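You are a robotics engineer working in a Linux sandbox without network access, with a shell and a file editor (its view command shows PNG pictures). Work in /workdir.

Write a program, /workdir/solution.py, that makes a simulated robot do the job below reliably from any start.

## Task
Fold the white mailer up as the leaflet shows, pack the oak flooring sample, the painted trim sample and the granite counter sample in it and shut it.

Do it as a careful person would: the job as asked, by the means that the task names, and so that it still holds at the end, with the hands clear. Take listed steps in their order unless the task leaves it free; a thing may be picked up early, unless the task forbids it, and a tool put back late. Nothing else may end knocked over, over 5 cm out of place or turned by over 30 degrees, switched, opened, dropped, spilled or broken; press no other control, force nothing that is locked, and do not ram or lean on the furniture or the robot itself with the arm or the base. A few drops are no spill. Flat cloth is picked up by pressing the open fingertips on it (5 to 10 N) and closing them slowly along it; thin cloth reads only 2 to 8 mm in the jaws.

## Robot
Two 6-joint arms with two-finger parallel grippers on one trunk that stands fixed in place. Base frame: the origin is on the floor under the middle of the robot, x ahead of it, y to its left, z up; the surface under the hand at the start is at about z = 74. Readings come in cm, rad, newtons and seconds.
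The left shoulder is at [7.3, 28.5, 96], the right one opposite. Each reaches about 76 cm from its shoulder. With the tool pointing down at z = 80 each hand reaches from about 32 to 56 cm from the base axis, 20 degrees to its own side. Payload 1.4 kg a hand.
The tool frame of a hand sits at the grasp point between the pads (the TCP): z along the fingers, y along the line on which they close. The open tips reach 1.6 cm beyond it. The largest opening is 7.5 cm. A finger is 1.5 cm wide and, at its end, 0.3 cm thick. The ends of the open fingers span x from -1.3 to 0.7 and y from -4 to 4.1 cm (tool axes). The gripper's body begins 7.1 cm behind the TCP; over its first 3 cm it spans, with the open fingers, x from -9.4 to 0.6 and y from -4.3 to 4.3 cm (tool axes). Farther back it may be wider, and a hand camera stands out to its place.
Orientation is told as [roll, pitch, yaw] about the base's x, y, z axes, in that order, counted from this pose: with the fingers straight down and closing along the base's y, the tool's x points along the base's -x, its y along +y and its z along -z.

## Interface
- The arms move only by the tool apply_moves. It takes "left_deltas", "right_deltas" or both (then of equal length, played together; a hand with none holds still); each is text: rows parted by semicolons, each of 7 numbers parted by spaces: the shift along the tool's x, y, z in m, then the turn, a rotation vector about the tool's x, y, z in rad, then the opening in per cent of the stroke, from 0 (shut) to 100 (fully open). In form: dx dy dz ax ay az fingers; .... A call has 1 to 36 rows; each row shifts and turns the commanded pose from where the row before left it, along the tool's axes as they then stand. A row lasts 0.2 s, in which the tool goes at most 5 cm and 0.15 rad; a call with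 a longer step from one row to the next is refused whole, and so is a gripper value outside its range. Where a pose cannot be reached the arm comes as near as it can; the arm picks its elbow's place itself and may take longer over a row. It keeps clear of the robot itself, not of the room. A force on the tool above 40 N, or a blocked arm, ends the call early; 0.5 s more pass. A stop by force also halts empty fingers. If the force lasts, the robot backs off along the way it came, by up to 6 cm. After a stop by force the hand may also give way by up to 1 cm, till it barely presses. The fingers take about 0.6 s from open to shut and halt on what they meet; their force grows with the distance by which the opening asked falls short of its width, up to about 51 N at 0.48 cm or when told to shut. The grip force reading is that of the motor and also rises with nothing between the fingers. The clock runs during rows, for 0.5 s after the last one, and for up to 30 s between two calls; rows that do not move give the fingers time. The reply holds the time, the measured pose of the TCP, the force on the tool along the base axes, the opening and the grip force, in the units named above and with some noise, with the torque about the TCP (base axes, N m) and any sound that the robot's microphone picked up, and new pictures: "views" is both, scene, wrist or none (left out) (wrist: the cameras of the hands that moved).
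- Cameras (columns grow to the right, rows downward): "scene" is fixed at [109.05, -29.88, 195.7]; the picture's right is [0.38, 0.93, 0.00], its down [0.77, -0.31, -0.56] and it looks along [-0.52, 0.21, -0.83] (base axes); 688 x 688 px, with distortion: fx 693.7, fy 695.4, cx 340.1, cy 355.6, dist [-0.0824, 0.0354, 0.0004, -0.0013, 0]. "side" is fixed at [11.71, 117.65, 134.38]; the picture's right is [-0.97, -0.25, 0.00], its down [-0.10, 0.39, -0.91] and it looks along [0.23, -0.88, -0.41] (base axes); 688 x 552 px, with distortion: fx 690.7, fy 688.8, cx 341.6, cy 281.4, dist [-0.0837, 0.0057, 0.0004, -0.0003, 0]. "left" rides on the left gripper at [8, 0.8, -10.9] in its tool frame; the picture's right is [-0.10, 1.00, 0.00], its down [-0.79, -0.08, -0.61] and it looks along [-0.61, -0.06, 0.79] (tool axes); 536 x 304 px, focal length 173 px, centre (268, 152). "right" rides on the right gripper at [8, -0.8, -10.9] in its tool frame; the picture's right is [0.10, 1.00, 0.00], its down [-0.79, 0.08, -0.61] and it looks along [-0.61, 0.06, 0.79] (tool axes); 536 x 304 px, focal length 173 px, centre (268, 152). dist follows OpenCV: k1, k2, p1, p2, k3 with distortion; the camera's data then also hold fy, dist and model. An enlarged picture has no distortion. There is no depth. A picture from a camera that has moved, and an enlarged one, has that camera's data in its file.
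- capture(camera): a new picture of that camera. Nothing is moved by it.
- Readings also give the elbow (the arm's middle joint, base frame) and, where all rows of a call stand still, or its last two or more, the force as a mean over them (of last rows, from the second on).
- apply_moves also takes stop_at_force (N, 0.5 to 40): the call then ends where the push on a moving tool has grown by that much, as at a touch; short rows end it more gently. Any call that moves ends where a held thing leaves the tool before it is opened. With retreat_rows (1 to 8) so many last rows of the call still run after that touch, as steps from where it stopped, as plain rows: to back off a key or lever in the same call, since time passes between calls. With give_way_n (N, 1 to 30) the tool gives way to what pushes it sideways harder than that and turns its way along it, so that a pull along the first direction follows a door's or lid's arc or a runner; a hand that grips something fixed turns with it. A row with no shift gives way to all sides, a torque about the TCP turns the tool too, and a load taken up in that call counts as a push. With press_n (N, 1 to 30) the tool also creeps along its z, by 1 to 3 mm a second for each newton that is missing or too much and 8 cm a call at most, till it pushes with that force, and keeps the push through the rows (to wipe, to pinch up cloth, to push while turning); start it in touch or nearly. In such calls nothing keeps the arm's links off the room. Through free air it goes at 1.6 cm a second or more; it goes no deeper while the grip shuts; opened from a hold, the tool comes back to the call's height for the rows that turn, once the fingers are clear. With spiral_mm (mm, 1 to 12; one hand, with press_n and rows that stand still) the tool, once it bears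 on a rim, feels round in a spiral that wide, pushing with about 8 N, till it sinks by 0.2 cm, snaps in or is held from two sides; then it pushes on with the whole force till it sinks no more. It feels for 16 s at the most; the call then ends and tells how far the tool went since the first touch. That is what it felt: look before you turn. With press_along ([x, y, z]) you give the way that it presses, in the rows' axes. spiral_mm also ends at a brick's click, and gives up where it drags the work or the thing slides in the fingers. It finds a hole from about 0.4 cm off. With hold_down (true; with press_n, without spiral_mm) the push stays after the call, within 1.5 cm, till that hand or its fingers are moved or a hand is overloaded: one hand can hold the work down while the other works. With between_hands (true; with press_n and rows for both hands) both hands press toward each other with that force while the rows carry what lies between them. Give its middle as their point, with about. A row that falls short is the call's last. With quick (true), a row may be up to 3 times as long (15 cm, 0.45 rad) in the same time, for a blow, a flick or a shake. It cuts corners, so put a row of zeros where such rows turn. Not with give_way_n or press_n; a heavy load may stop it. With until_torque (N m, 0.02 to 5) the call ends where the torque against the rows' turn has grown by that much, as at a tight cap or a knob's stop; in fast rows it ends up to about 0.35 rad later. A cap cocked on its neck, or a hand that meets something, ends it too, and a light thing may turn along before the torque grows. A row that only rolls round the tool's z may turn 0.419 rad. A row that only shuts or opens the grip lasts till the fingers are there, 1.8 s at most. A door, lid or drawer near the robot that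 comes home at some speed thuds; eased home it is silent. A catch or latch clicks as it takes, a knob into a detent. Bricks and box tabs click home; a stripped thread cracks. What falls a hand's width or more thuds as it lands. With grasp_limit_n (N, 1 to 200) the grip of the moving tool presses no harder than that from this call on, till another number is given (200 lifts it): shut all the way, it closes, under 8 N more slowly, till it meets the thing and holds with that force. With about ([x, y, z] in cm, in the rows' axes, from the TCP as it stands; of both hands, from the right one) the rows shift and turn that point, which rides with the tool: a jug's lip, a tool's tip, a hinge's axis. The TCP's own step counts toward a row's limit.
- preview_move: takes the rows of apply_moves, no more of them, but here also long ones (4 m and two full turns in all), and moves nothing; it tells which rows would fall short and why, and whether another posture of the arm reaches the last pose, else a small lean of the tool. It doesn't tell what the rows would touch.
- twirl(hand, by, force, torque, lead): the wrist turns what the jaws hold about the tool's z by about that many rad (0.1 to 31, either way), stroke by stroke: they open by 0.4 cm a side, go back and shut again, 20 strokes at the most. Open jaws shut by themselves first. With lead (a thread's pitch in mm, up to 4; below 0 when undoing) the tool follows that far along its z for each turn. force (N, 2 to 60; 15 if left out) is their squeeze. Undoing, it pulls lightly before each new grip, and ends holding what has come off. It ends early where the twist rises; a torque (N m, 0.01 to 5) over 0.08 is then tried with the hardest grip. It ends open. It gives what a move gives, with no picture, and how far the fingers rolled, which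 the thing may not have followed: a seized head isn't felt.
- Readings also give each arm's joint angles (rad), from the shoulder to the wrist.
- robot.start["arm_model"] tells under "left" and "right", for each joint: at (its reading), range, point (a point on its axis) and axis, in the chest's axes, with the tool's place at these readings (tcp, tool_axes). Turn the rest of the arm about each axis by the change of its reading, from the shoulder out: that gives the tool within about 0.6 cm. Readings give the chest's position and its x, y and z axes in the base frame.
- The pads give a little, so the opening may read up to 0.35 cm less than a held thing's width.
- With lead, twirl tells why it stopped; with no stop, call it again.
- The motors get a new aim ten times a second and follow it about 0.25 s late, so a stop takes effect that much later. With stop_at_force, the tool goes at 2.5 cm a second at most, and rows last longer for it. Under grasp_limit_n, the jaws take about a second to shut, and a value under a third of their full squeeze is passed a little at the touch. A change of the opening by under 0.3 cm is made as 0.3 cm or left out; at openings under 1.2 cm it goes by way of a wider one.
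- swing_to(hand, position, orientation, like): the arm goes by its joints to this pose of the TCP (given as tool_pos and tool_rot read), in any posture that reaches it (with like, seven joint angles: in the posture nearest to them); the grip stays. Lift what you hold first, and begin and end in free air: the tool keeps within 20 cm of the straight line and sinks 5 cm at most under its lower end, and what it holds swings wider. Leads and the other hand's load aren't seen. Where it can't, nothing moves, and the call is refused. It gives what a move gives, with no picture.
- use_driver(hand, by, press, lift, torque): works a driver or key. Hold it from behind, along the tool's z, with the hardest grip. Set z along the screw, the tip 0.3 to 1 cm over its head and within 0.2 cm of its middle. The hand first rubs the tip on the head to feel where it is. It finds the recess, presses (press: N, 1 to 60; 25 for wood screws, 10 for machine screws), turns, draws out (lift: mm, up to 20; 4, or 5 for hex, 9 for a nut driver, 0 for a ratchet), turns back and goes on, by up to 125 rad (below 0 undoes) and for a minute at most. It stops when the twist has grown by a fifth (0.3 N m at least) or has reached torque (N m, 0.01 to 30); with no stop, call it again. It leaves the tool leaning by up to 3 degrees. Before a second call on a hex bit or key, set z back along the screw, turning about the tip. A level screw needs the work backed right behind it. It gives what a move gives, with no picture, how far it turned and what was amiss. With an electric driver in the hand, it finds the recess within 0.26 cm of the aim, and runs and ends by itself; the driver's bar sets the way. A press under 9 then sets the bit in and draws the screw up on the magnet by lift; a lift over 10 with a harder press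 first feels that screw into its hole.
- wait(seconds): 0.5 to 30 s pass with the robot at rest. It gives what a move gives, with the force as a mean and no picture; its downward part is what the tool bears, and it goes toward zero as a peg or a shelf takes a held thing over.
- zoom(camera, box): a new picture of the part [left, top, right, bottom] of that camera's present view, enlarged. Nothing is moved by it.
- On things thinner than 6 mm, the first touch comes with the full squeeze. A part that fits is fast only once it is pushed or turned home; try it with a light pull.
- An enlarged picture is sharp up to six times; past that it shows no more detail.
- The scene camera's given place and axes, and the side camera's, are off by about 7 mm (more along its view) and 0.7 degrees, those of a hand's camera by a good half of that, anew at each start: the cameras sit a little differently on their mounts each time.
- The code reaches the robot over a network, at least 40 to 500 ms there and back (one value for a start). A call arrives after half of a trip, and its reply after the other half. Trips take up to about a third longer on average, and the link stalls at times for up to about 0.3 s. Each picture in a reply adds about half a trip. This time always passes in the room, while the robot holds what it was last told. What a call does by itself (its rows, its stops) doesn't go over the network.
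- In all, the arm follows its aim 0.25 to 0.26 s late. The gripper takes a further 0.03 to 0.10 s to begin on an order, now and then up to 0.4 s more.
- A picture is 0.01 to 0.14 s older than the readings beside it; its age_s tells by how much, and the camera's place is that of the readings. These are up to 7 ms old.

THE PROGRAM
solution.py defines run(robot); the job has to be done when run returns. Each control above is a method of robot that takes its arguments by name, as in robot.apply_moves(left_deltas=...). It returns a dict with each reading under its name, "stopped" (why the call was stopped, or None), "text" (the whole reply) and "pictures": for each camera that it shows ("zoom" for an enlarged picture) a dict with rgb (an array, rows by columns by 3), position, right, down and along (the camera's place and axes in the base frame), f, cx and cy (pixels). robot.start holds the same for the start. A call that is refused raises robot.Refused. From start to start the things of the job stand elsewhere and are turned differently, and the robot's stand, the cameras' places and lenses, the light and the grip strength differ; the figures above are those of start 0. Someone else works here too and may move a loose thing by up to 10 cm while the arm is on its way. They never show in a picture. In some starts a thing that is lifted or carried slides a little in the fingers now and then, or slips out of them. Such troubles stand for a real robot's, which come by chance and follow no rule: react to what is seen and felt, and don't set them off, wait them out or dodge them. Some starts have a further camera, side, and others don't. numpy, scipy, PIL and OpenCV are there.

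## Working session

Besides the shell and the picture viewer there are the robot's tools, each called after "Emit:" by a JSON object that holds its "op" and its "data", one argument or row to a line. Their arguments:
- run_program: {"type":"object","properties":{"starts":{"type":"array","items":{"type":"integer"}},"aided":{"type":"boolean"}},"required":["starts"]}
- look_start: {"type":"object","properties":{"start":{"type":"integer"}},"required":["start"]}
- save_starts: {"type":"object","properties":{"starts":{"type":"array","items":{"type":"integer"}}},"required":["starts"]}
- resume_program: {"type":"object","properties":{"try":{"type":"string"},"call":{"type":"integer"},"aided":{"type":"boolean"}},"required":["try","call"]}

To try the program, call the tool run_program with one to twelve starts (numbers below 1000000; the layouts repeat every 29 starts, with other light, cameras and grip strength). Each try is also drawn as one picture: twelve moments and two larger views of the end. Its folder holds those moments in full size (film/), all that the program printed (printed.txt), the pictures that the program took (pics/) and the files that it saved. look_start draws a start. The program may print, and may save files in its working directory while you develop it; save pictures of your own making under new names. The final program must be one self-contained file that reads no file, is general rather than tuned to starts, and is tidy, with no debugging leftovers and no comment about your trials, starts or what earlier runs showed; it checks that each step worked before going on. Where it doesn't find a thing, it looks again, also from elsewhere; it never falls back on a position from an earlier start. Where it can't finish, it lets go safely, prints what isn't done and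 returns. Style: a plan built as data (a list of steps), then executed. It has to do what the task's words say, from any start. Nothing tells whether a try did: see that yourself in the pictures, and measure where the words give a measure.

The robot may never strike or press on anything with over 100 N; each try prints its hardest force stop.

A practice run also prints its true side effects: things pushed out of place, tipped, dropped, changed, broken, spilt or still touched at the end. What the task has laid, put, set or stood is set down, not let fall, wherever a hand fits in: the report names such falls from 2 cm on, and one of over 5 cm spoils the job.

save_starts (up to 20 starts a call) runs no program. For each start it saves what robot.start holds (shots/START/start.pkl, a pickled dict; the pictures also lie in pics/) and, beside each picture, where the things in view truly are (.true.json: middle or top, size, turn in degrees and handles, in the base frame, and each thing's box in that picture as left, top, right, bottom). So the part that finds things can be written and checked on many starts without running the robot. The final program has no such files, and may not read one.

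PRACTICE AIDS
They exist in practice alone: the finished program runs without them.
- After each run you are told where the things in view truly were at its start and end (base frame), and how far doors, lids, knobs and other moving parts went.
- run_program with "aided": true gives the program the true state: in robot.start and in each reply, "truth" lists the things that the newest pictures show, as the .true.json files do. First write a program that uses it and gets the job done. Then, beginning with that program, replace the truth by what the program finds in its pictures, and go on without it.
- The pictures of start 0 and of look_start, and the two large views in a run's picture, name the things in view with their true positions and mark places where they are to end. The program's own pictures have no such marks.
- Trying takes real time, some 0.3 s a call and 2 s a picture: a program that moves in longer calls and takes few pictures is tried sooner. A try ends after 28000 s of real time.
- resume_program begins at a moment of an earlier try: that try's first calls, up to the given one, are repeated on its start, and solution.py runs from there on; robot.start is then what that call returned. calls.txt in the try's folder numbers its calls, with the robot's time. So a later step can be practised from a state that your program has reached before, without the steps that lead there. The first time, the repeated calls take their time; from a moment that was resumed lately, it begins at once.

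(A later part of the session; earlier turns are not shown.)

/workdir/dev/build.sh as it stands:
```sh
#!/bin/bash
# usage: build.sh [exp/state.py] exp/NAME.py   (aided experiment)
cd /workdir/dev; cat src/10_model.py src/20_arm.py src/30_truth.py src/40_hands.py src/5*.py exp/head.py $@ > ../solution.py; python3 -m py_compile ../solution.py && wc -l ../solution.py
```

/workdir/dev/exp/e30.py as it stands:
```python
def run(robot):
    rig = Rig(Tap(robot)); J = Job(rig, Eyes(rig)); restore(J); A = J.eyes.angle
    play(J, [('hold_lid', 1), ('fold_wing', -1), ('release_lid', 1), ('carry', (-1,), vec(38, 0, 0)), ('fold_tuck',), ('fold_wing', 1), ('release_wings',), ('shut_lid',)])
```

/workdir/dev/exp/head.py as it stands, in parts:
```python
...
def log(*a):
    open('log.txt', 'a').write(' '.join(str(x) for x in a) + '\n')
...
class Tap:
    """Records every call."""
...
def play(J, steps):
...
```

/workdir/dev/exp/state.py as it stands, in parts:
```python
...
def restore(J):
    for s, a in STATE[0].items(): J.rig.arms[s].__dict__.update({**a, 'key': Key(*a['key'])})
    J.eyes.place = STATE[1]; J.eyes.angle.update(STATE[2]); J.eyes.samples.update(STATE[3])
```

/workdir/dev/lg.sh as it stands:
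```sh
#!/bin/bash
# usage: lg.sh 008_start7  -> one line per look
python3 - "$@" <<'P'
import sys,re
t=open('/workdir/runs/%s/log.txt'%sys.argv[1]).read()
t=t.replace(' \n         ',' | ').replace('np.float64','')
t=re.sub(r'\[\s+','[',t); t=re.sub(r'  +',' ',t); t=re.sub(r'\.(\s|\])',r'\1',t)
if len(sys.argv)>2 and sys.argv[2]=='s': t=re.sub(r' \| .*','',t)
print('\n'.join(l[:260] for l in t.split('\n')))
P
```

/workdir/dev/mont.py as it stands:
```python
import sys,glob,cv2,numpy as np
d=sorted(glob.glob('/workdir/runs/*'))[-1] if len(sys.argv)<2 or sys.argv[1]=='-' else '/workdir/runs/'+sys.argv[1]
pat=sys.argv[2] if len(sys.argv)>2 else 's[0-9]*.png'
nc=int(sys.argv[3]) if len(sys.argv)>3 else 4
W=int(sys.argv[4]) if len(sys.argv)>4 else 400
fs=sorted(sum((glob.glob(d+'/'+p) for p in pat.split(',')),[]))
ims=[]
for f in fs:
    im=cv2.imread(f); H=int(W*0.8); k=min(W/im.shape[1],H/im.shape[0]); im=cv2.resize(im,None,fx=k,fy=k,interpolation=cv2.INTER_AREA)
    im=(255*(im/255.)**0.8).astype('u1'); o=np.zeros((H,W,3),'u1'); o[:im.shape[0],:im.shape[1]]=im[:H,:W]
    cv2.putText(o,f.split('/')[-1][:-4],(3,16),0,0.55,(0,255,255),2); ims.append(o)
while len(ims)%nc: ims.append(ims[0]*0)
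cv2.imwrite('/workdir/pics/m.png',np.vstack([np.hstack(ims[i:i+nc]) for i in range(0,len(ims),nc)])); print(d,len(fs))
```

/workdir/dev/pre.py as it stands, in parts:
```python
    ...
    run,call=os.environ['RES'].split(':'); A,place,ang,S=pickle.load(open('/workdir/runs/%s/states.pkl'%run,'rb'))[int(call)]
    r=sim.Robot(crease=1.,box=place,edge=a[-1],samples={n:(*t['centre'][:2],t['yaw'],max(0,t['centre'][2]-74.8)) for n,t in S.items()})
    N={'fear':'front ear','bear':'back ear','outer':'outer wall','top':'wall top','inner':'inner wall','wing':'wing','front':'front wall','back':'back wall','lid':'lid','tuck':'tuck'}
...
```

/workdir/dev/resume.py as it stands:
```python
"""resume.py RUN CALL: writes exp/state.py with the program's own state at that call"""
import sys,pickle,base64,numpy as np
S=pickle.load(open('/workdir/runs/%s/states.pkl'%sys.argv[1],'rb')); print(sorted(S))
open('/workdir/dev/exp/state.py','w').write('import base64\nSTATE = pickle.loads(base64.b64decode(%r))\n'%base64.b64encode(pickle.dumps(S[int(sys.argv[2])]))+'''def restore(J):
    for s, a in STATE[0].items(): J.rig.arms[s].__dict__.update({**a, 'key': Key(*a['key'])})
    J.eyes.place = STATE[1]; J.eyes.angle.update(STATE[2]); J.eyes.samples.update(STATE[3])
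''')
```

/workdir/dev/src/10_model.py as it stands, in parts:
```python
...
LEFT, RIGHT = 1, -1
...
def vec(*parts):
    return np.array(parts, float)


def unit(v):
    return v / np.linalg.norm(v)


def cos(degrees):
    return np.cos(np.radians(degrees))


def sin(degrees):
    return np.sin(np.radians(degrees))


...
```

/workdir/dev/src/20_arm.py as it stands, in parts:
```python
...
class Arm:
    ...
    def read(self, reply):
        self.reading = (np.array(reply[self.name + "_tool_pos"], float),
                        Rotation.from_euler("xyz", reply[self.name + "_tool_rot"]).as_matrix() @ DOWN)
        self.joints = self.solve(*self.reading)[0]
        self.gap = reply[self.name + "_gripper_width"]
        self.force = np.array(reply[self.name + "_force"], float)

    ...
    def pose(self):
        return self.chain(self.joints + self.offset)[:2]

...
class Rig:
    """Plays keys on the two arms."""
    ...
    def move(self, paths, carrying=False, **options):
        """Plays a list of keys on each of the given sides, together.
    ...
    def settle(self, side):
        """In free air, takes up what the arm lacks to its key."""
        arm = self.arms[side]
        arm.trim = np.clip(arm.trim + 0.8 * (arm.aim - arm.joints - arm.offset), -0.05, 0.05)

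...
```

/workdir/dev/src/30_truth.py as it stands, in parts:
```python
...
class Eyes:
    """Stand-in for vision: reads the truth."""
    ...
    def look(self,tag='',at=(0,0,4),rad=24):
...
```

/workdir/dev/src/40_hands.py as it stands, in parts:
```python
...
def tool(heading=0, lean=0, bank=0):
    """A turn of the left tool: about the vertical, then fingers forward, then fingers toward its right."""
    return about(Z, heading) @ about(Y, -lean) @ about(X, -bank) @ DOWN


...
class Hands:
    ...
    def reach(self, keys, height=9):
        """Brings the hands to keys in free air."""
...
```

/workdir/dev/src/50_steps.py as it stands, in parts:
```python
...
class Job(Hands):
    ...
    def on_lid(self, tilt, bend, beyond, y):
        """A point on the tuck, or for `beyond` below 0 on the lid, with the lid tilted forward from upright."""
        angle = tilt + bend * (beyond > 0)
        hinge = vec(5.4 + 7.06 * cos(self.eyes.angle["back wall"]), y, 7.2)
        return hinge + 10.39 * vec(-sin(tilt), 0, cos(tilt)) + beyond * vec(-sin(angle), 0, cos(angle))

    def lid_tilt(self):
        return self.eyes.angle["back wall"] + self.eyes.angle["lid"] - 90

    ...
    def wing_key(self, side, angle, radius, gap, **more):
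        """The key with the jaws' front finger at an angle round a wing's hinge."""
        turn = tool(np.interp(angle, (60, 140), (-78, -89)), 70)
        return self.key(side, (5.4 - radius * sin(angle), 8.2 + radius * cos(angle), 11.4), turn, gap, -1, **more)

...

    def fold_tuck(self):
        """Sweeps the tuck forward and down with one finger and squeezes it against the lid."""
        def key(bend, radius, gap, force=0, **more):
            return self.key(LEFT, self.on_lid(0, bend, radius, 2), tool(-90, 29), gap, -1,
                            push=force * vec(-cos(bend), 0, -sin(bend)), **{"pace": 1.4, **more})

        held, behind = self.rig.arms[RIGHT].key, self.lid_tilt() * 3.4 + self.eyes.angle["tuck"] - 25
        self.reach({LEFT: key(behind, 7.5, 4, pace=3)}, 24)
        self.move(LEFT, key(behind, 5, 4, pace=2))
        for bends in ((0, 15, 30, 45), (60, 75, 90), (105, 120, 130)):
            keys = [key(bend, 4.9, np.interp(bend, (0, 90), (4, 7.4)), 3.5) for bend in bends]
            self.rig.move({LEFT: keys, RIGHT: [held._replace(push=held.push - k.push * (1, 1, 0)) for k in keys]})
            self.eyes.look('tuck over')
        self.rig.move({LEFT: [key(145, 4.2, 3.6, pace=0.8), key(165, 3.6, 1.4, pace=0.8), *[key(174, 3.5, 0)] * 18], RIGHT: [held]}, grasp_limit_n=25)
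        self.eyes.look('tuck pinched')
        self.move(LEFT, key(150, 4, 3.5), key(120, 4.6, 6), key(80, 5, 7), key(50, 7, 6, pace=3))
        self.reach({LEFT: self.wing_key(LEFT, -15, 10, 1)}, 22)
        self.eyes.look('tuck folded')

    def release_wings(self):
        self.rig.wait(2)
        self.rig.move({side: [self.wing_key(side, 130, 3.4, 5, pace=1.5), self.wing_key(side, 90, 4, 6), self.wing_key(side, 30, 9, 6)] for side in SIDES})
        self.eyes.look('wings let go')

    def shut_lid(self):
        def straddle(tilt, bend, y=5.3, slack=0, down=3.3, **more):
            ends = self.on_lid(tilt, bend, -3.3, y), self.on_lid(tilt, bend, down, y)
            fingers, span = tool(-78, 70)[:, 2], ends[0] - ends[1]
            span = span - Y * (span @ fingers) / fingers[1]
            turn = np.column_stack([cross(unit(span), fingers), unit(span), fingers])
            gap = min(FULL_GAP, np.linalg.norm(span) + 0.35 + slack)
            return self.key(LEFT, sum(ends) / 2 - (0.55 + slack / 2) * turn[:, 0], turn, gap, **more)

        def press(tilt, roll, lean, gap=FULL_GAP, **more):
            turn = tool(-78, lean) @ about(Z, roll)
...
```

```bash
cd /workdir/dev
python3 - <<'E'
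s=open('src/50_steps.py').read()
a=s.index('    def fold_tuck(self):'); b=s.index('    def release_wings(self):')
new='''    def fold_tuck(self):
        """Sweeps the tuck forward and down with one finger and squeezes it against the lid, which the other hand holds."""
        def key(bend, radius, force=0, gap=None, **more):
            turn = tool(np.interp(bend, (90, 140), (-80, -89)), 70)
            gap = np.interp(bend, (30, 100), (2, 7.2)) if gap is None else gap
            return self.key(LEFT, self.on_lid(0, bend, radius, np.interp(bend, (60, 130), (3.8, 5.2))), turn, gap, -1,
                            push=force * vec(-cos(bend), 0, -sin(bend)), place=place, **{"pace": 1.4, **more})

        def braced(key):
            return held._replace(push=-key.push * (1, 1, 0.5), lever=held.turn.T @ (key.position - held.position))

        held, place = self.rig.arms[RIGHT].key, self.eyes.place.copy()
        behind = self.lid_tilt() * 3.4 + self.eyes.angle["tuck"] - 25
        self.reach({LEFT: key(behind, 5.2, pace=3)._replace(position=key(behind, 5.2).position + 9 * Y)}, 20)
        self.move(LEFT, key(behind, 5.2, pace=2), key(-5, 5.2))
        force, bend = 6, 25
        for _ in range(9):
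            keys = [key(angle, np.interp(angle, (90, 130), (5.2, 4.4)), force) for angle in (bend - 10, bend)]
            self.rig.move({LEFT: keys, RIGHT: [braced(k) for k in keys]})
            lag = (keys[-1].position - self.rig.arms[LEFT].pose()[0]) @ unit(keys[-1].push)
            log('    bend', bend, 'force %.1f lag %.2f' % (force, lag), keys[-1].position - self.rig.arms[LEFT].pose()[0])
            self.eyes.look('tuck over')
            force = np.clip(force + 1.3 * lag, 2, 10)
            if lag < 1:
                if bend == 125:
                    break
                bend += 25
        self.rig.move({LEFT: [key(145, 3.6, 1, 3.6, pace=0.8), key(165, 3, 0, 1.4, pace=0.8), *[key(174, 2.8, 0, 0)] * 18], RIGHT: [held]}, grasp_limit_n=30)
        self.eyes.look('tuck pinched')
        self.move(LEFT, key(150, 3.4, 0, 3.5), key(120, 4.4, 0, 6), key(80, 5, 0, 6),
                  key(80, 5, 0, 6)._replace(position=key(80, 5, 0, 6).position + 11 * Y, pace=3), self.wing_key(LEFT, -15, 10, 1))
        self.eyes.look('tuck folded')

'''
open('src/50_steps.py','w').write(s[:a]+new+s[b:])
s=open('src/20_arm.py').read()
s=s.replace('''        arm.trim = np.clip(arm.trim + 0.8 * (arm.aim - arm.joints - arm.offset), -0.05, 0.05)''','''        if arm.aim[2] > 0.75:
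            arm.trim = np.clip(arm.trim + 0.8 * (arm.aim - arm.joints - arm.offset), -0.05, 0.05)''')
open('src/20_arm.py','w').write(s)
E
sed -i 's/crease=1.,/crease=1.3,/' pre.py
cat > exp/e31.py <<'E'
def run(robot):
    rig = Rig(Tap(robot)); J = Job(rig, Eyes(rig)); restore(J); A = J.eyes.angle
    play(J, [('fold_tuck',), ('fold_wing', 1), ('release_wings',), ('shut_lid',)])
E
python3 resume.py 032_start25 143; ./build.sh exp/state.py exp/e30.py;  RES=032_start25:143 N=200 python3 pre.py 26 | tail -24; grep -E "IK|bend" /tmp/pre/log.txt; grep -n "" ../runs/034_start25/calls.txt | sed -n '274,293p' | cut -c1-90
```

```text
[0, 5, 44, 46, 55, 59, 82, 84, 89, 94, 110, 126, 143, 154, 158, 163, 167, 173]
874 ../solution.py
5 tuck over    t24 [36.8 -0.   4.9] tilt 1 lid=5 tuck=41 
    bend 50 force 4.6 lag 0.29 [-0.53 -0.05  0.06]
6 tuck over    t26 [36.8 -0.1  5.4] tilt 0 tuck=44 
    bend 75 force 5.0 lag 0.62 [-0.87 -0.   -0.41]
7 tuck over    t27 [36.8  0.1  5. ] tilt 1 tuck=77 
    bend 100 force 5.8 lag 0.51 [-0.73  0.13 -0.65]
8 tuck over    t28 [36.7  0.3  5. ] tilt 2 tuck=109 
    bend 125 force 6.5 lag 0.35 [-0.64  0.29 -0.88]
9 tuck over    t30 [36.4  0.4  2.8] tilt 2 lid=2 tuck=139 
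10 tuck pinched t35 [37.1  0.6  2.3] tilt 0 lid=5 tuck=154 
11 tuck folded  t38 [37.3  0.5  1. ] tilt 0 lid=2 tuck=88 
== fold_wing [1] call 34
12 wing swept   t42 [37.3 -0.   1.6] tilt 0 lw=115 
13 wing pinched t45 [37.6 -0.9  4.9] tilt 0 lid=5 lw=172 
== release_wings [] call 38
14 wings let go t49 [37.6 -1.2  5.4] tilt 0 lid=-4 lw=97 rw=103 
== shut_lid [] call 44
15 by lid       t52 [37.6 -1.2  5.4] tilt 0  
16 lid 47       t57 [36.9 -2.4  8.6] tilt 0 lid=35 tuck=113 
17 lid 63       t59 [37.7 -3.   9.5] tilt 0 lid=60 tuck=100 
18 lid down     t63 [37.7 -3.1  9.6] tilt 0 bw=90 lid=84 tuck=62 
19 lid let go   t66 [37.1 -2.4 11.4] tilt 0 bw=85 lid=47 tuck=76 
20 end          t70 [37.1 -2.4 11.4] tilt 0  
{'beam': (5.0, 'lw3', 'beam', 58.3)}
    bend 25 force 6.0 lag -1.06 [ 0.55 -0.08  1.31]
    bend 50 force 4.6 lag 0.29 [-0.53 -0.05  0.06]
    bend 75 force 5.0 lag 0.62 [-0.87 -0.   -0.41]
    bend 100 force 5.8 lag 0.51 [-0.73  0.13 -0.65]
    bend 125 force 6.5 lag 0.35 [-0.64  0.29 -0.88]
274:274 359.6 s zoom
275:275 363.7 s apply_moves
276:276 367.1 s apply_moves
277:277 367.2 s capture
278:278 367.4 s capture
279:279 367.6 s capture
280:280 367.7 s zoom
281:281 371.8 s apply_moves
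282:282 371.9 s zoom
283:283 374.8 s apply_moves
284:284 374.9 s zoom
285:285 377.4 s apply_moves
286:286 377.5 s capture
287:287 377.7 s capture
288:288 377.8 s zoom
289:289 379.3 s apply_moves
290:290 379.4 s zoom
291:291 382.7 s apply_moves
292:292 384.0 s apply_moves
293:293 385.9 s apply_moves
```

```bash
cd /workdir/dev; python3 resume.py 034_start25 16; ./build.sh exp/state.py exp/e31.py
```

```text
[0, 6, 10, 14, 16, 31, 35, 41]
874 ../solution.py
```

Emit:
{"op": "resume_program", "data": {
  "try": "034_start25",
  "call": 290,
  "aided": true
}}

```text
start 25: the program ran to its end; ended at 432 s after 48 calls; force stops 0; side effects: sample box flap is still touched; picture: runs/035_start25/film.png
truly, at the start (base frame, cm): white mailer middle [39.4, 3.9, 74.1], turned -99.0 degrees; oak flooring sample middle [41.2, 39.4, 74.8], turned 143.0 degrees; white mailer inside top [39.8, 3.9, 74.3], turned -99.0 degrees; painted trim sample middle [52.7, -32.2, 74.8], turned 8.0 degrees; granite counter sample middle [55.7, -18.2, 74.8], turned 105.0 degrees; white mailer left front ear middle [32.4, 16.5, 74.1], turned to -0.0 degrees (shut 90.0, open 0.0); white mailer front wall middle [30.6, 5.2, 74.1], turned to 0.0 degrees (shut 90.0, open 0.0); white mailer left outer wall middle [41.3, 16.7, 74.1], turned to -0.0 degrees (shut 90.0, open 0.0); white mailer left wall top middle [41.9, 20.5, 74.1], turned to 0.0 degrees (shut 90.0, open 0.0); white mailer left inner wall middle [42.5, 24.3, 74.1], turned to 0.0 degrees (shut 90.0, open 0.0); white mailer right front ear middle [29.0, -6.0, 74.1], turned to -0.0 degrees (shut 90.0, open 0.0); white mailer left back ear middle [49.8, 13.9, 74.1], turned to 0.0 degrees (shut 90.0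, open 0.0); white mailer back wall middle [48.3, 2.6, 74.1], turned to -0.0 degrees (shut 90.0, open 0.0); white mailer right outer wall middle [37.5, -8.8, 74.1], turned to -0.0 degrees (shut 90.0, open 0.0); white mailer right wall top middle [36.9, -12.7, 74.1], turned to 0.0 degrees (shut 90.0, open 0.0); white mailer right back ear middle [46.4, -8.7, 74.1], turned to 0.0 degrees (shut 90.0, open 0.0)
truly, at the end (base frame, cm): white mailer middle [37.4, 0.2, 74.1], turned -88.0 degrees; painted trim sample middle [37.6, 0.7, 76.7], turned 86.0 degrees; granite counter sample middle [38.3, 1.6, 78.3], turned -93.0 degrees; white mailer left lid wing middle [36.7, 8.0, 82.3], turned to 98.5 degrees (shut 90.0, open 0.0); white mailer left wall top middle [37.1, 9.2, 81.3], turned to 88.1 degrees (shut 90.0, open 0.0); white mailer tuck flap middle [31.2, 0.0, 88.0], turned to 30.0 degrees (shut 90.0, open 0.0); white mailer lid middle [38.5, 0.3, 84.4], turned to 51.6 degrees (shut 90.0, open 0.0); white mailer left front ear middle [34.1, 9.1, 77.6], turned to 89.6 degrees (shut 90.0, open 0.0); white mailer left outer wall middle [37.0, 9.6, 77.7], turned to 89.6 degrees (shut 90.0, open 0.0); white mailer right wall top middle [37.8, -8.8, 81.3], turned to 87.8 degrees (shut 90.0, open 0.0); white mailer right lid wing middle [37.3, -7.4, 82.4], turned to 103.2 degrees (shut 90.0, open 0.0); white mailer front wall middle [32.0, 0.0, 77.7], turned to 89.9 degrees (shut 90.0, open 0.0); white mailer right outer wall middle [37.8, -9.1, 77.7], turned to 89.6 degrees (shut 90.0, open 0.0); white mailer right inner wall middle [37.8, -8.4, 77.8], turned to 91.6 degrees (shut 90.0, open 0.0); white mailer back wall middle [42.8, 0.4, 77.7], turned to 91.0 degrees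 (shut 90.0, open 0.0)
truly, parts that move: white mailer left front ear turns from 90 (shut) to 0 (open) degrees: -0 at the start, -0 to 89.7 on the way, 89.6 at the end; white mailer front wall turns from 90 (shut) to 0 (open) degrees: 0 at the start, 0 to 89.9 on the way, 89.9 at the end; white mailer left outer wall turns from 90 (shut) to 0 (open) degrees: -0 at the start, -0 to 89.6 on the way, 89.6 at the end; white mailer left wall top turns from 90 (shut) to 0 (open) degrees: 0 at the start, 0 to 88.2 on the way, 88.1 at the end; white mailer left inner wall turns from 90 (shut) to 0 (open) degrees: 0 at the start, 0 to 91.3 on the way, 91.3 at the end; white mailer right front ear turns from 90 (shut) to 0 (open) degrees: -0 at the start, -0 to -0 on the way, -0 at the end; white mailer left back ear turns from 90 (shut) to 0 (open) degrees: 0 at the start, 0 to 0 on the way, 0 at the end; white mailer back wall turns from 90 (shut) to 0 (open) degrees: -0 at the start, -0 to 91.1 on the way, 91 at the end
```

```bash
cd /workdir/dev; ./lg.sh 035_start25; python3 mont.py 035_start25 's*.png' 5 390
```

```text
== fold_tuck [] call 0
 bend 25 force 6.0 lag -0.43 [0.25 -0.07 0.48]
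0 tuck over t385 [38.1 -0 3 ] tilt 1 fw=89 bw=90 tuck=41 lfe=90 lbe=90 low=90 lwt=88 liw=91 rfe=90 rbe=90 row=90 rwt=88 riw=92 rw=172 | l tip [3.8 4.4 21.8] gap 1.92 F [7 -1 1] r tip [5.6 -6 11 ] gap 0.59 F [-10 3 0]
 bend 50 force 5.4 lag -0.47 [-0 -0.13 0.61]
1 tuck over t386 [38 0 3] tilt 0 tuck=65 | l tip [3.1 4.7 20.3] gap 3.44 F [4 0 2] r tip [5.7 -5.8 11 ] gap 0.59 F [-2 -1 0]
 bend 75 force 4.8 lag -0.61 [0.28 -0.08 0.55]
2 tuck over t387 [37.9 0.1 2 ] tilt 1 tuck=89 | l tip [2.7 5 18.4] gap 5.36 F [-0 1 5] r tip [5.8 -5.7 11.1] gap 0.53 F [5 -2 -0]
 bend 100 force 4.0 lag -1.58 [0.02 -0.65 1.61]
3 tuck over t389 [37.8 0.2 1 ] tilt 1 lid=-2 tuck=44 | l tip [4.1 6.1 15.1] gap 7.16 F [-4 -1 1] r tip [5.7 -5.5 11.1] gap 0.53 F [3 -2 0]
 bend 125 force 2.0 lag -0.75 [-0.67 -0.43 0.47]
4 tuck over t390 [37.8 0.2 1 ] tilt 1 | l tip [6 6 14.5] gap 7.16 F [-2 0 1] r tip [5.6 -5.5 11 ] gap 0.50 F [0 -1 -0]
5 tuck pinched t395 [37.6 0.2 1 ] tilt 0 tuck=6 | l tip [5.9 5.7 15 ] gap 0.25 F [1 -1 1] r tip [5.7 -5.7 10.8] gap 0.53 F [-2 -2 2]
6 tuck folded t398 [37.6 0.2 1 ] tilt 0 tuck=23 | l tip [9.2 18.3 11.4] gap 2.94 F [-1 1 2] r tip [5.7 -5.7 10.8] gap 0.50 F [-1 0 1]
== fold_wing [1] call 19
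7 wing swept t403 [37.6 0.2 1 ] tilt 0 lw=124 | l tip [5.1 6.3 11.1] gap 5.02 F [-1 1 0] r tip [5.7 -5.7 10.8] gap 0.53 F [-1 0 2]
8 wing pinched t406 [37.3 0.1 3 ] tilt 0 lw=172 | l tip [5.7 5.3 11 ] gap 0.59 F [2 1 -0] r tip [5.8 -5.8 10.8] gap 0.53 F [-1 -2 2]
== release_wings [] call 23
9 wings let go t410 [37.6 0.2 1 ] tilt 0 lw=99 rw=104 | l tip [3 16.7 11.5] gap 6.04 F [-2 -2 -0] r tip [4.5 -16.5 12 ] gap 5.98 F [-4 2 0]
== shut_lid [] call 29
10 by lid t414 [37.6 0.2 1 ] tilt 0 | l tip [6.8 13.2 18 ] gap 7.50 F [-4 -1 0] r tip [1.3 -20.8 11.6] gap 5.98 F [1 -0 -1]
11 lid 47 t419 [37.6 0.2 2 ] tilt 0 bw=91 lid=58 tuck=33 | l tip [-0.7 4.8 13.4] gap 3.75 F [0 0 4] r tip [0.9 -20.8 11.6] gap 5.98 F [1 0 -1]
12 lid 63 t421 [37.6 0.2 2 ] tilt 0 lid=76 | l tip [-2.1 4.9 10.7] gap 3.72 F [-0 0 1] r tip [0.9 -20.8 11.6] gap 5.98 F [1 0 -1]
13 lid down t425 [37.4 0.2 2 ] tilt 0 lid=87 tuck=30 | l tip [-4.1 3.8 8.2] gap 7.50 F [1 -1 6] r tip [1.1 -20.9 11.6] gap 5.98 F [2 -0 -0]
14 lid let go t427 [37.4 0.2 2 ] tilt 0 lid=52 | l tip [-2.8 8 14.6] gap 7.50 F [-4 -0 -1] r tip [1.1 -20.9 11.6] gap 5.98 F [0 1 0]
15 end t431 [37.4 0.2 2 ] tilt 0 | l tip [-2.7 8 14.7] gap 7.50 F [-0 -0 -0] r tip [1.1 -20.9 11.6] gap 5.98 F [0 0 -0]

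/workdir/runs/035_start25 16
```

View /workdir/pics/m.png

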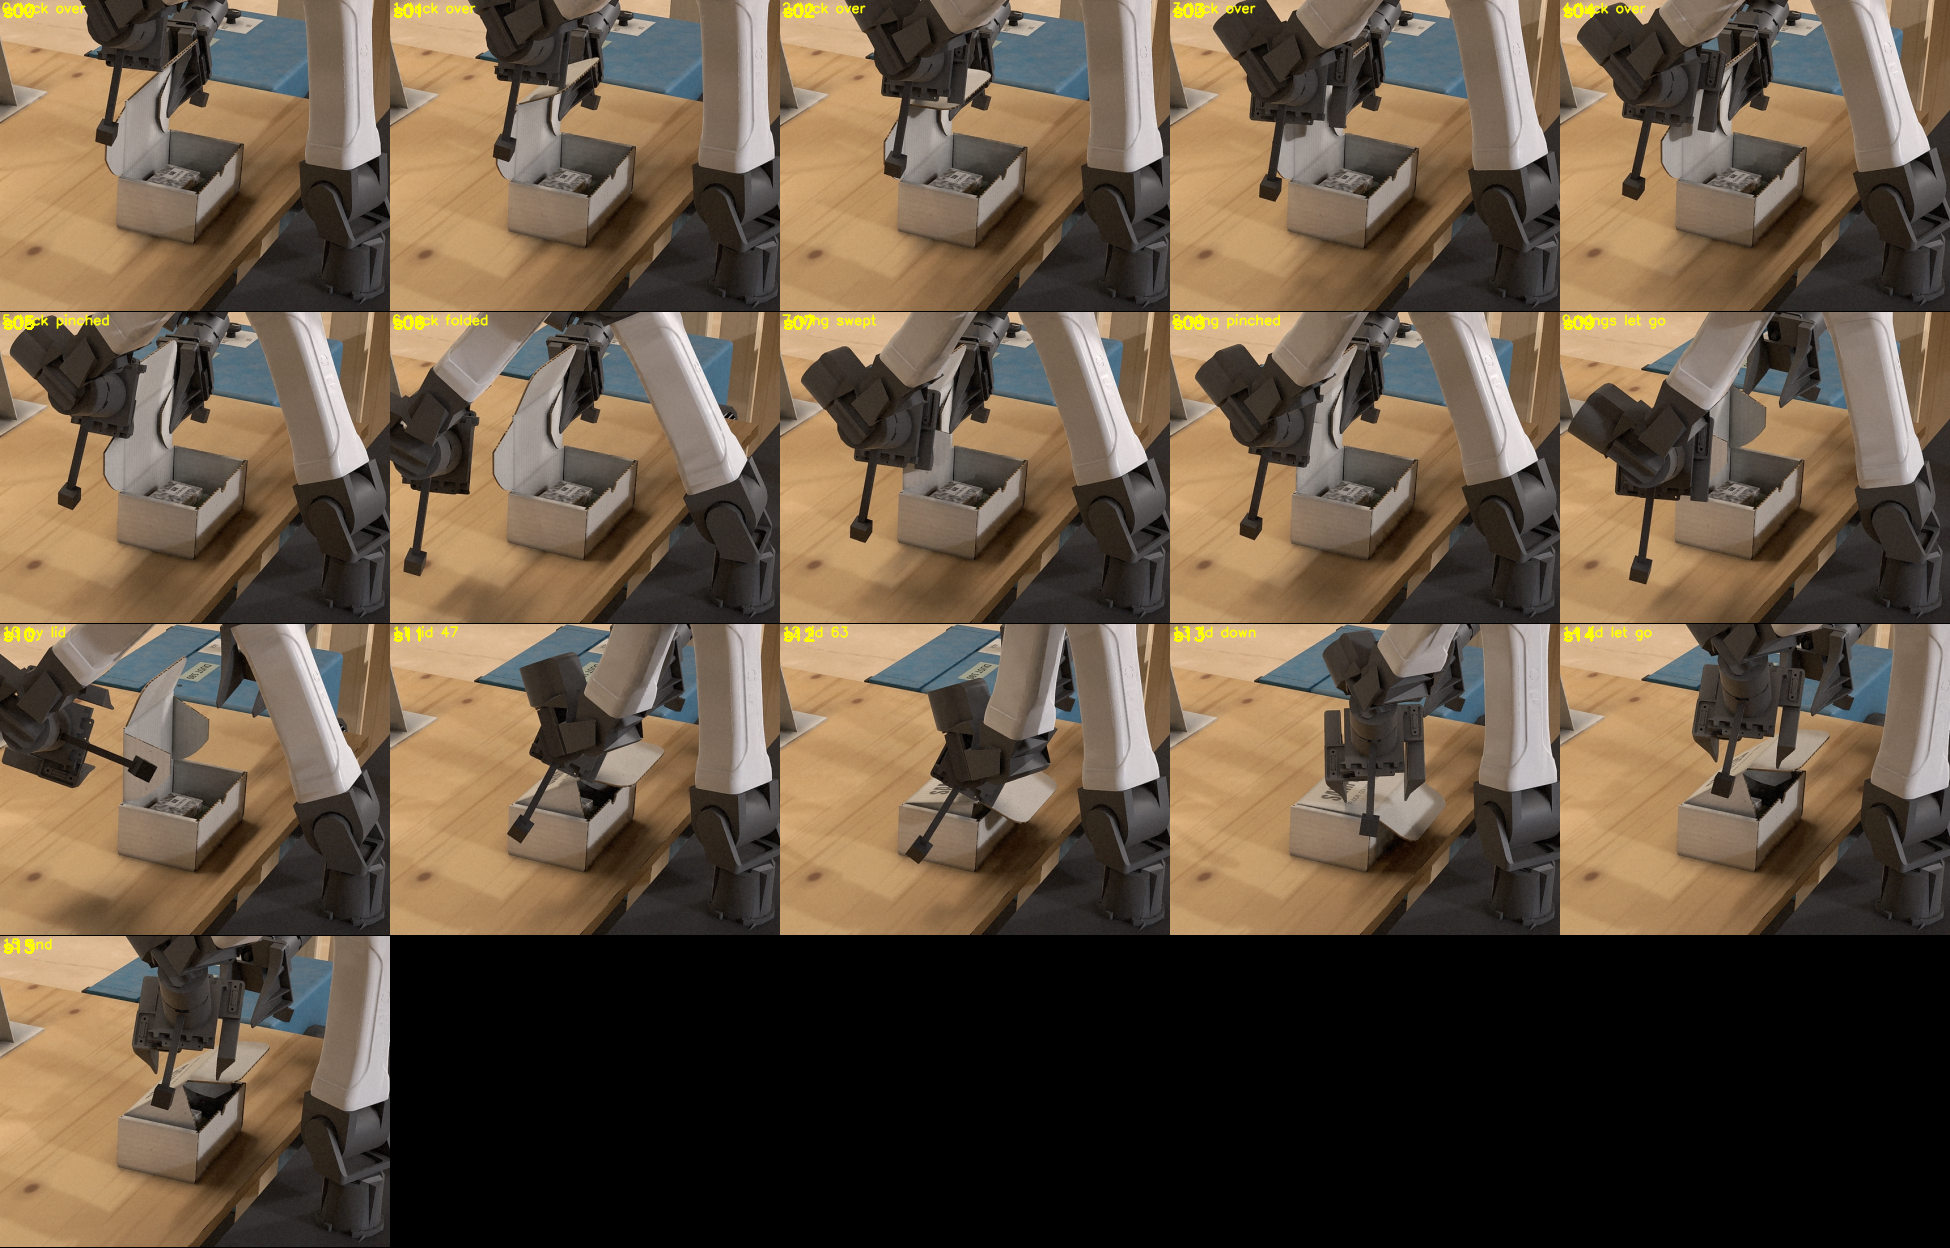

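```bash
cd /workdir/dev; python3 - <<'E'
s=open('src/50_steps.py').read()
s=s.replace("np.interp(bend, (60, 130), (3.8, 5.2))","np.interp(bend, (100, 150), (3.6, 5.2))").replace("tool(np.interp(bend, (90, 140), (-80, -89)), 70)","tool(np.interp(bend, (70, 130), (-80, -89)), 70)")
s=s.replace("np.interp(bend, (30, 100), (2, 7.2))","np.interp(bend, (20, 80), (2, 6.6))")
s=s.replace("keys = [key(angle, np.interp(angle, (90, 130), (5.2, 4.4)), force) for angle in (bend - 10, bend)]","keys = [key(angle, np.interp(angle, (20, 100), (5, 3.7)), force) for angle in (bend - 10, bend)]")
s=s.replace("force = np.clip(force + 1.3 * lag, 2, 10)","force = np.clip(force + 1.3 * lag, 4.5, 10)").replace("key(145, 3.6, 1, 3.6, pace=0.8), key(165, 3, 0, 1.4, pace=0.8)","key(145, 3.4, 3, 3.4, pace=0.8), key(165, 3, 1, 1.4, pace=0.8)")
open('src/50_steps.py','w').write(s)
E
./build.sh exp/state.py exp/e31.py
```

```text
874 ../solution.py
```

Emit:
{"op": "resume_program", "data": {
  "try": "034_start25",
  "call": 290,
  "aided": true
}}

```text
start 25: the program ran to its end; ended at 432 s after 48 calls; force stops 0; side effects: none; picture: runs/036_start25/film.png
truly, at the start (base frame, cm): white mailer middle [39.4, 3.9, 74.1], turned -99.0 degrees; oak flooring sample middle [41.2, 39.4, 74.8], turned 143.0 degrees; white mailer inside top [39.8, 3.9, 74.3], turned -99.0 degrees; painted trim sample middle [52.7, -32.2, 74.8], turned 8.0 degrees; granite counter sample middle [55.7, -18.2, 74.8], turned 105.0 degrees; white mailer left front ear middle [32.4, 16.5, 74.1], turned to -0.0 degrees (shut 90.0, open 0.0); white mailer front wall middle [30.6, 5.2, 74.1], turned to 0.0 degrees (shut 90.0, open 0.0); white mailer left outer wall middle [41.3, 16.7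, 74.1], turned to -0.0 degrees (shut 90.0, open 0.0); white mailer left wall top middle [41.9, 20.5, 74.1], turned to 0.0 degrees (shut 90.0, open 0.0); white mailer left inner wall middle [42.5, 24.3, 74.1], turned to 0.0 degrees (shut 90.0, open 0.0); white mailer right front ear middle [29.0, -6.0, 74.1], turned to -0.0 degrees (shut 90.0, open 0.0); white mailer left back ear middle [49.8, 13.9, 74.1], turned to 0.0 degrees (shut 90.0, open 0.0); white mailer back wall middle [48.3, 2.6, 74.1], turned to -0.0 degrees (shut 90.0, open 0.0); white mailer right outer wall middle [37.5, -8.8, 74.1], turned to -0.0 degrees (shut 90.0, open 0.0); white mailer right wall top middle [36.9, -12.7, 74.1], turned to 0.0 degrees (shut 90.0, open 0.0); white mailer right back ear middle [46.4, -8.7, 74.1], turned to 0.0 degrees (shut 90.0, open 0.0)
truly, at the end (base frame, cm): white mailer middle [37.3, 0.0, 74.1], turned -83.0 degrees; painted trim sample middle [37.4, 0.6, 76.7], turned 90.0 degrees; granite counter sample middle [38.1, 1.5, 78.3], turned -90.0 degrees; white mailer left lid wing middle [36.1, 7.7, 82.7], turned to 98.8 degrees (shut 90.0, open 0.0); white mailer left wall top middle [36.3, 8.9, 81.3], turned to 88.1 degrees (shut 90.0, open 0.0); white mailer tuck flap middle [31.9, -0.7, 86.6], turned to 69.8 degrees (shut 90.0, open 0.0); white mailer lid middle [38.6, 0.1, 84.7], turned to 47.6 degrees (shut 90.0, open 0.0); white mailer left outer wall middle [36.2, 9.2, 77.7], turned to 89.6 degrees (shut 90.0, open 0.0); white mailer right wall top middle [38.4, -9.0, 81.3], turned to 87.8 degrees (shut 90.0, open 0.0); white mailer right lid wing middle [37.9, -7.6, 82.8], turned to 103.2 degrees (shut 90.0, open 0.0); white mailer front wall middle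 [32.0, -0.7, 77.7], turned to 90.6 degrees (shut 90.0, open 0.0); white mailer right outer wall middle [38.4, -9.3, 77.7], turned to 89.6 degrees (shut 90.0, open 0.0); white mailer right inner wall middle [38.3, -8.6, 77.8], turned to 91.6 degrees (shut 90.0, open 0.0); white mailer back wall middle [42.6, 0.6, 77.7], turned to 91.1 degrees (shut 90.0, open 0.0)
truly, parts that move: white mailer left front ear turns from 90 (shut) to 0 (open) degrees: -0 at the start, -0 to 89.5 on the way, 89.5 at the end; white mailer front wall turns from 90 (shut) to 0 (open) degrees: 0 at the start, 0 to 90.6 on the way, 90.6 at the end; white mailer left outer wall turns from 90 (shut) to 0 (open) degrees: -0 at the start, -0 to 89.6 on the way, 89.6 at the end; white mailer left wall top turns from 90 (shut) to 0 (open) degrees: 0 at the start, 0 to 88.2 on the way, 88.1 at the end; white mailer left inner wall turns from 90 (shut) to 0 (open) degrees: 0 at the start, 0 to 91.3 on the way, 91.3 at the end; white mailer right front ear turns from 90 (shut) to 0 (open) degrees: -0 at the start, -0 to -0 on the way, -0 at the end; white mailer left back ear turns from 90 (shut) to 0 (open) degrees: 0 at the start, 0 to 0 on the way, 0 at the end; white mailer back wall turns from 90 (shut) to 0 (open) degrees: -0 at the start, -0 to 91.1 on the way, 91.1 at the end
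```

```bash
cd /workdir/dev; ./lg.sh 036_start25; python3 mont.py 036_start25 's0[3-9].png,s1*.png' 5 390
```

```text
== fold_tuck [] call 0
 bend 25 force 6.0 lag -0.48 [0.35 -0.02 0.38]
0 tuck over t386 [37.9 -0.1 3 ] tilt 0 fw=89 bw=89 tuck=43 lfe=90 lbe=90 low=90 lwt=88 liw=91 rfe=90 rbe=90 row=90 rwt=88 riw=92 rw=172 | l tip [4.2 4.2 21.7] gap 2.39 F [5 -1 2] r tip [5.8 -5.9 10.9] gap 0.59 F [-10 2 0]
 bend 50 force 5.4 lag -0.90 [0.52 -0 0.74]
1 tuck over t387 [37.9 -0.1 3 ] tilt 1 tuck=72 | l tip [3.6 4.5 19.7] gap 4.31 F [1 1 4] r tip [5.8 -5.8 11.1] gap 0.56 F [-5 0 -0]
 bend 75 force 4.5 lag -1.35 [0.75 -0.19 1.19]
2 tuck over t388 [38.1 0.1 1 ] tilt 1 tuck=97 | l tip [3.4 4.7 17.4] gap 6.23 F [-1 0 2] r tip [5.9 -5.7 11.2] gap 0.53 F [4 -2 -2]
 bend 100 force 4.5 lag -1.12 [0.46 -0.32 1.22]
3 tuck over t390 [38.2 0.2 0 ] tilt 1 tuck=115 | l tip [4.1 4.6 15.7] gap 6.63 F [-4 -0 3] r tip [5.7 -5.4 11.1] gap 0.53 F [2 -1 0]
 bend 125 force 4.5 lag -0.50 [0.14 -0.18 0.71]
4 tuck over t391 [38.2 0.6 -2 ] tilt 1 tuck=129 | l tip [4.9 4.8 14.7] gap 6.63 F [-7 -1 4] r tip [5.6 -5.3 11.2] gap 0.50 F [-2 1 -4]
5 tuck pinched t396 [38 0.6 1 ] tilt 0 tuck=155 | l tip [5.2 5 15.1] gap 1.61 F [2 -1 1] r tip [5.6 -5.9 10.8] gap 0.53 F [0 -1 2]
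6 tuck folded t400 [38 0.6 0 ] tilt 0 tuck=88 | l tip [9.1 18.4 11.7] gap 2.08 F [4 3 -0] r tip [5.7 -5.8 10.8] gap 0.50 F [1 0 2]
== fold_wing [1] call 19
7 wing swept t404 [37.9 0.6 1 ] tilt 0 lw=128 | l tip [5.4 6.1 11.1] gap 5.05 F [-5 0 1] r tip [5.7 -5.9 10.8] gap 0.50 F [0 -0 2]
8 wing pinched t406 [37.7 0.4 3 ] tilt 0 lw=172 | l tip [5.6 5.5 11 ] gap 0.59 F [-0 1 -0] r tip [5.6 -5.9 10.8] gap 0.53 F [-0 -2 3]
== release_wings [] call 23
9 wings let go t411 [37.8 0.3 3 ] tilt 0 lw=99 rw=104 | l tip [3.9 16.8 11.4] gap 6.01 F [-0 1 1] r tip [4 -16.5 11.8] gap 5.98 F [-0 0 0]
== shut_lid [] call 29
10 by lid t414 [37.8 0.3 3 ] tilt 0 | l tip [5.7 13 17.1] gap 7.50 F [-0 1 2] r tip [1.7 -20.9 11.6] gap 5.98 F [-1 -1 -0]
11 lid 47 t418 [37.3 0 7 ] tilt 0 bw=91 lid=32 tuck=114 | l tip [-0.5 4.6 13.9] gap 3.69 F [-1 0 6] r tip [0.8 -20.8 11.6] gap 5.98 F [-2 1 1]
12 lid 63 t420 [37.3 0 7 ] tilt 0 lid=53 tuck=110 | l tip [-2.3 4.4 11.5] gap 3.63 F [-2 -1 4] r tip [0.8 -20.8 11.6] gap 5.98 F [-1 0 0]
13 lid down t424 [37.3 0 7 ] tilt 0 lid=84 tuck=68 | l tip [-4.1 3.4 8.5] gap 7.50 F [1 0 7] r tip [0.8 -20.8 11.6] gap 5.98 F [-0 0 -0]
14 lid let go t427 [37.3 0 7 ] tilt 0 lid=48 | l tip [-3 7.9 14.4] gap 7.50 F [-2 -0 -2] r tip [0.8 -20.8 11.6] gap 5.98 F [-0 0 0]
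15 end t431 [37.3 0 7 ] tilt 0 | l tip [-3 7.9 14.4] gap 7.50 F [0 -1 -1] r tip [0.8 -20.8 11.6] gap 5.98 F [0 1 1]

/workdir/runs/036_start25 13
```

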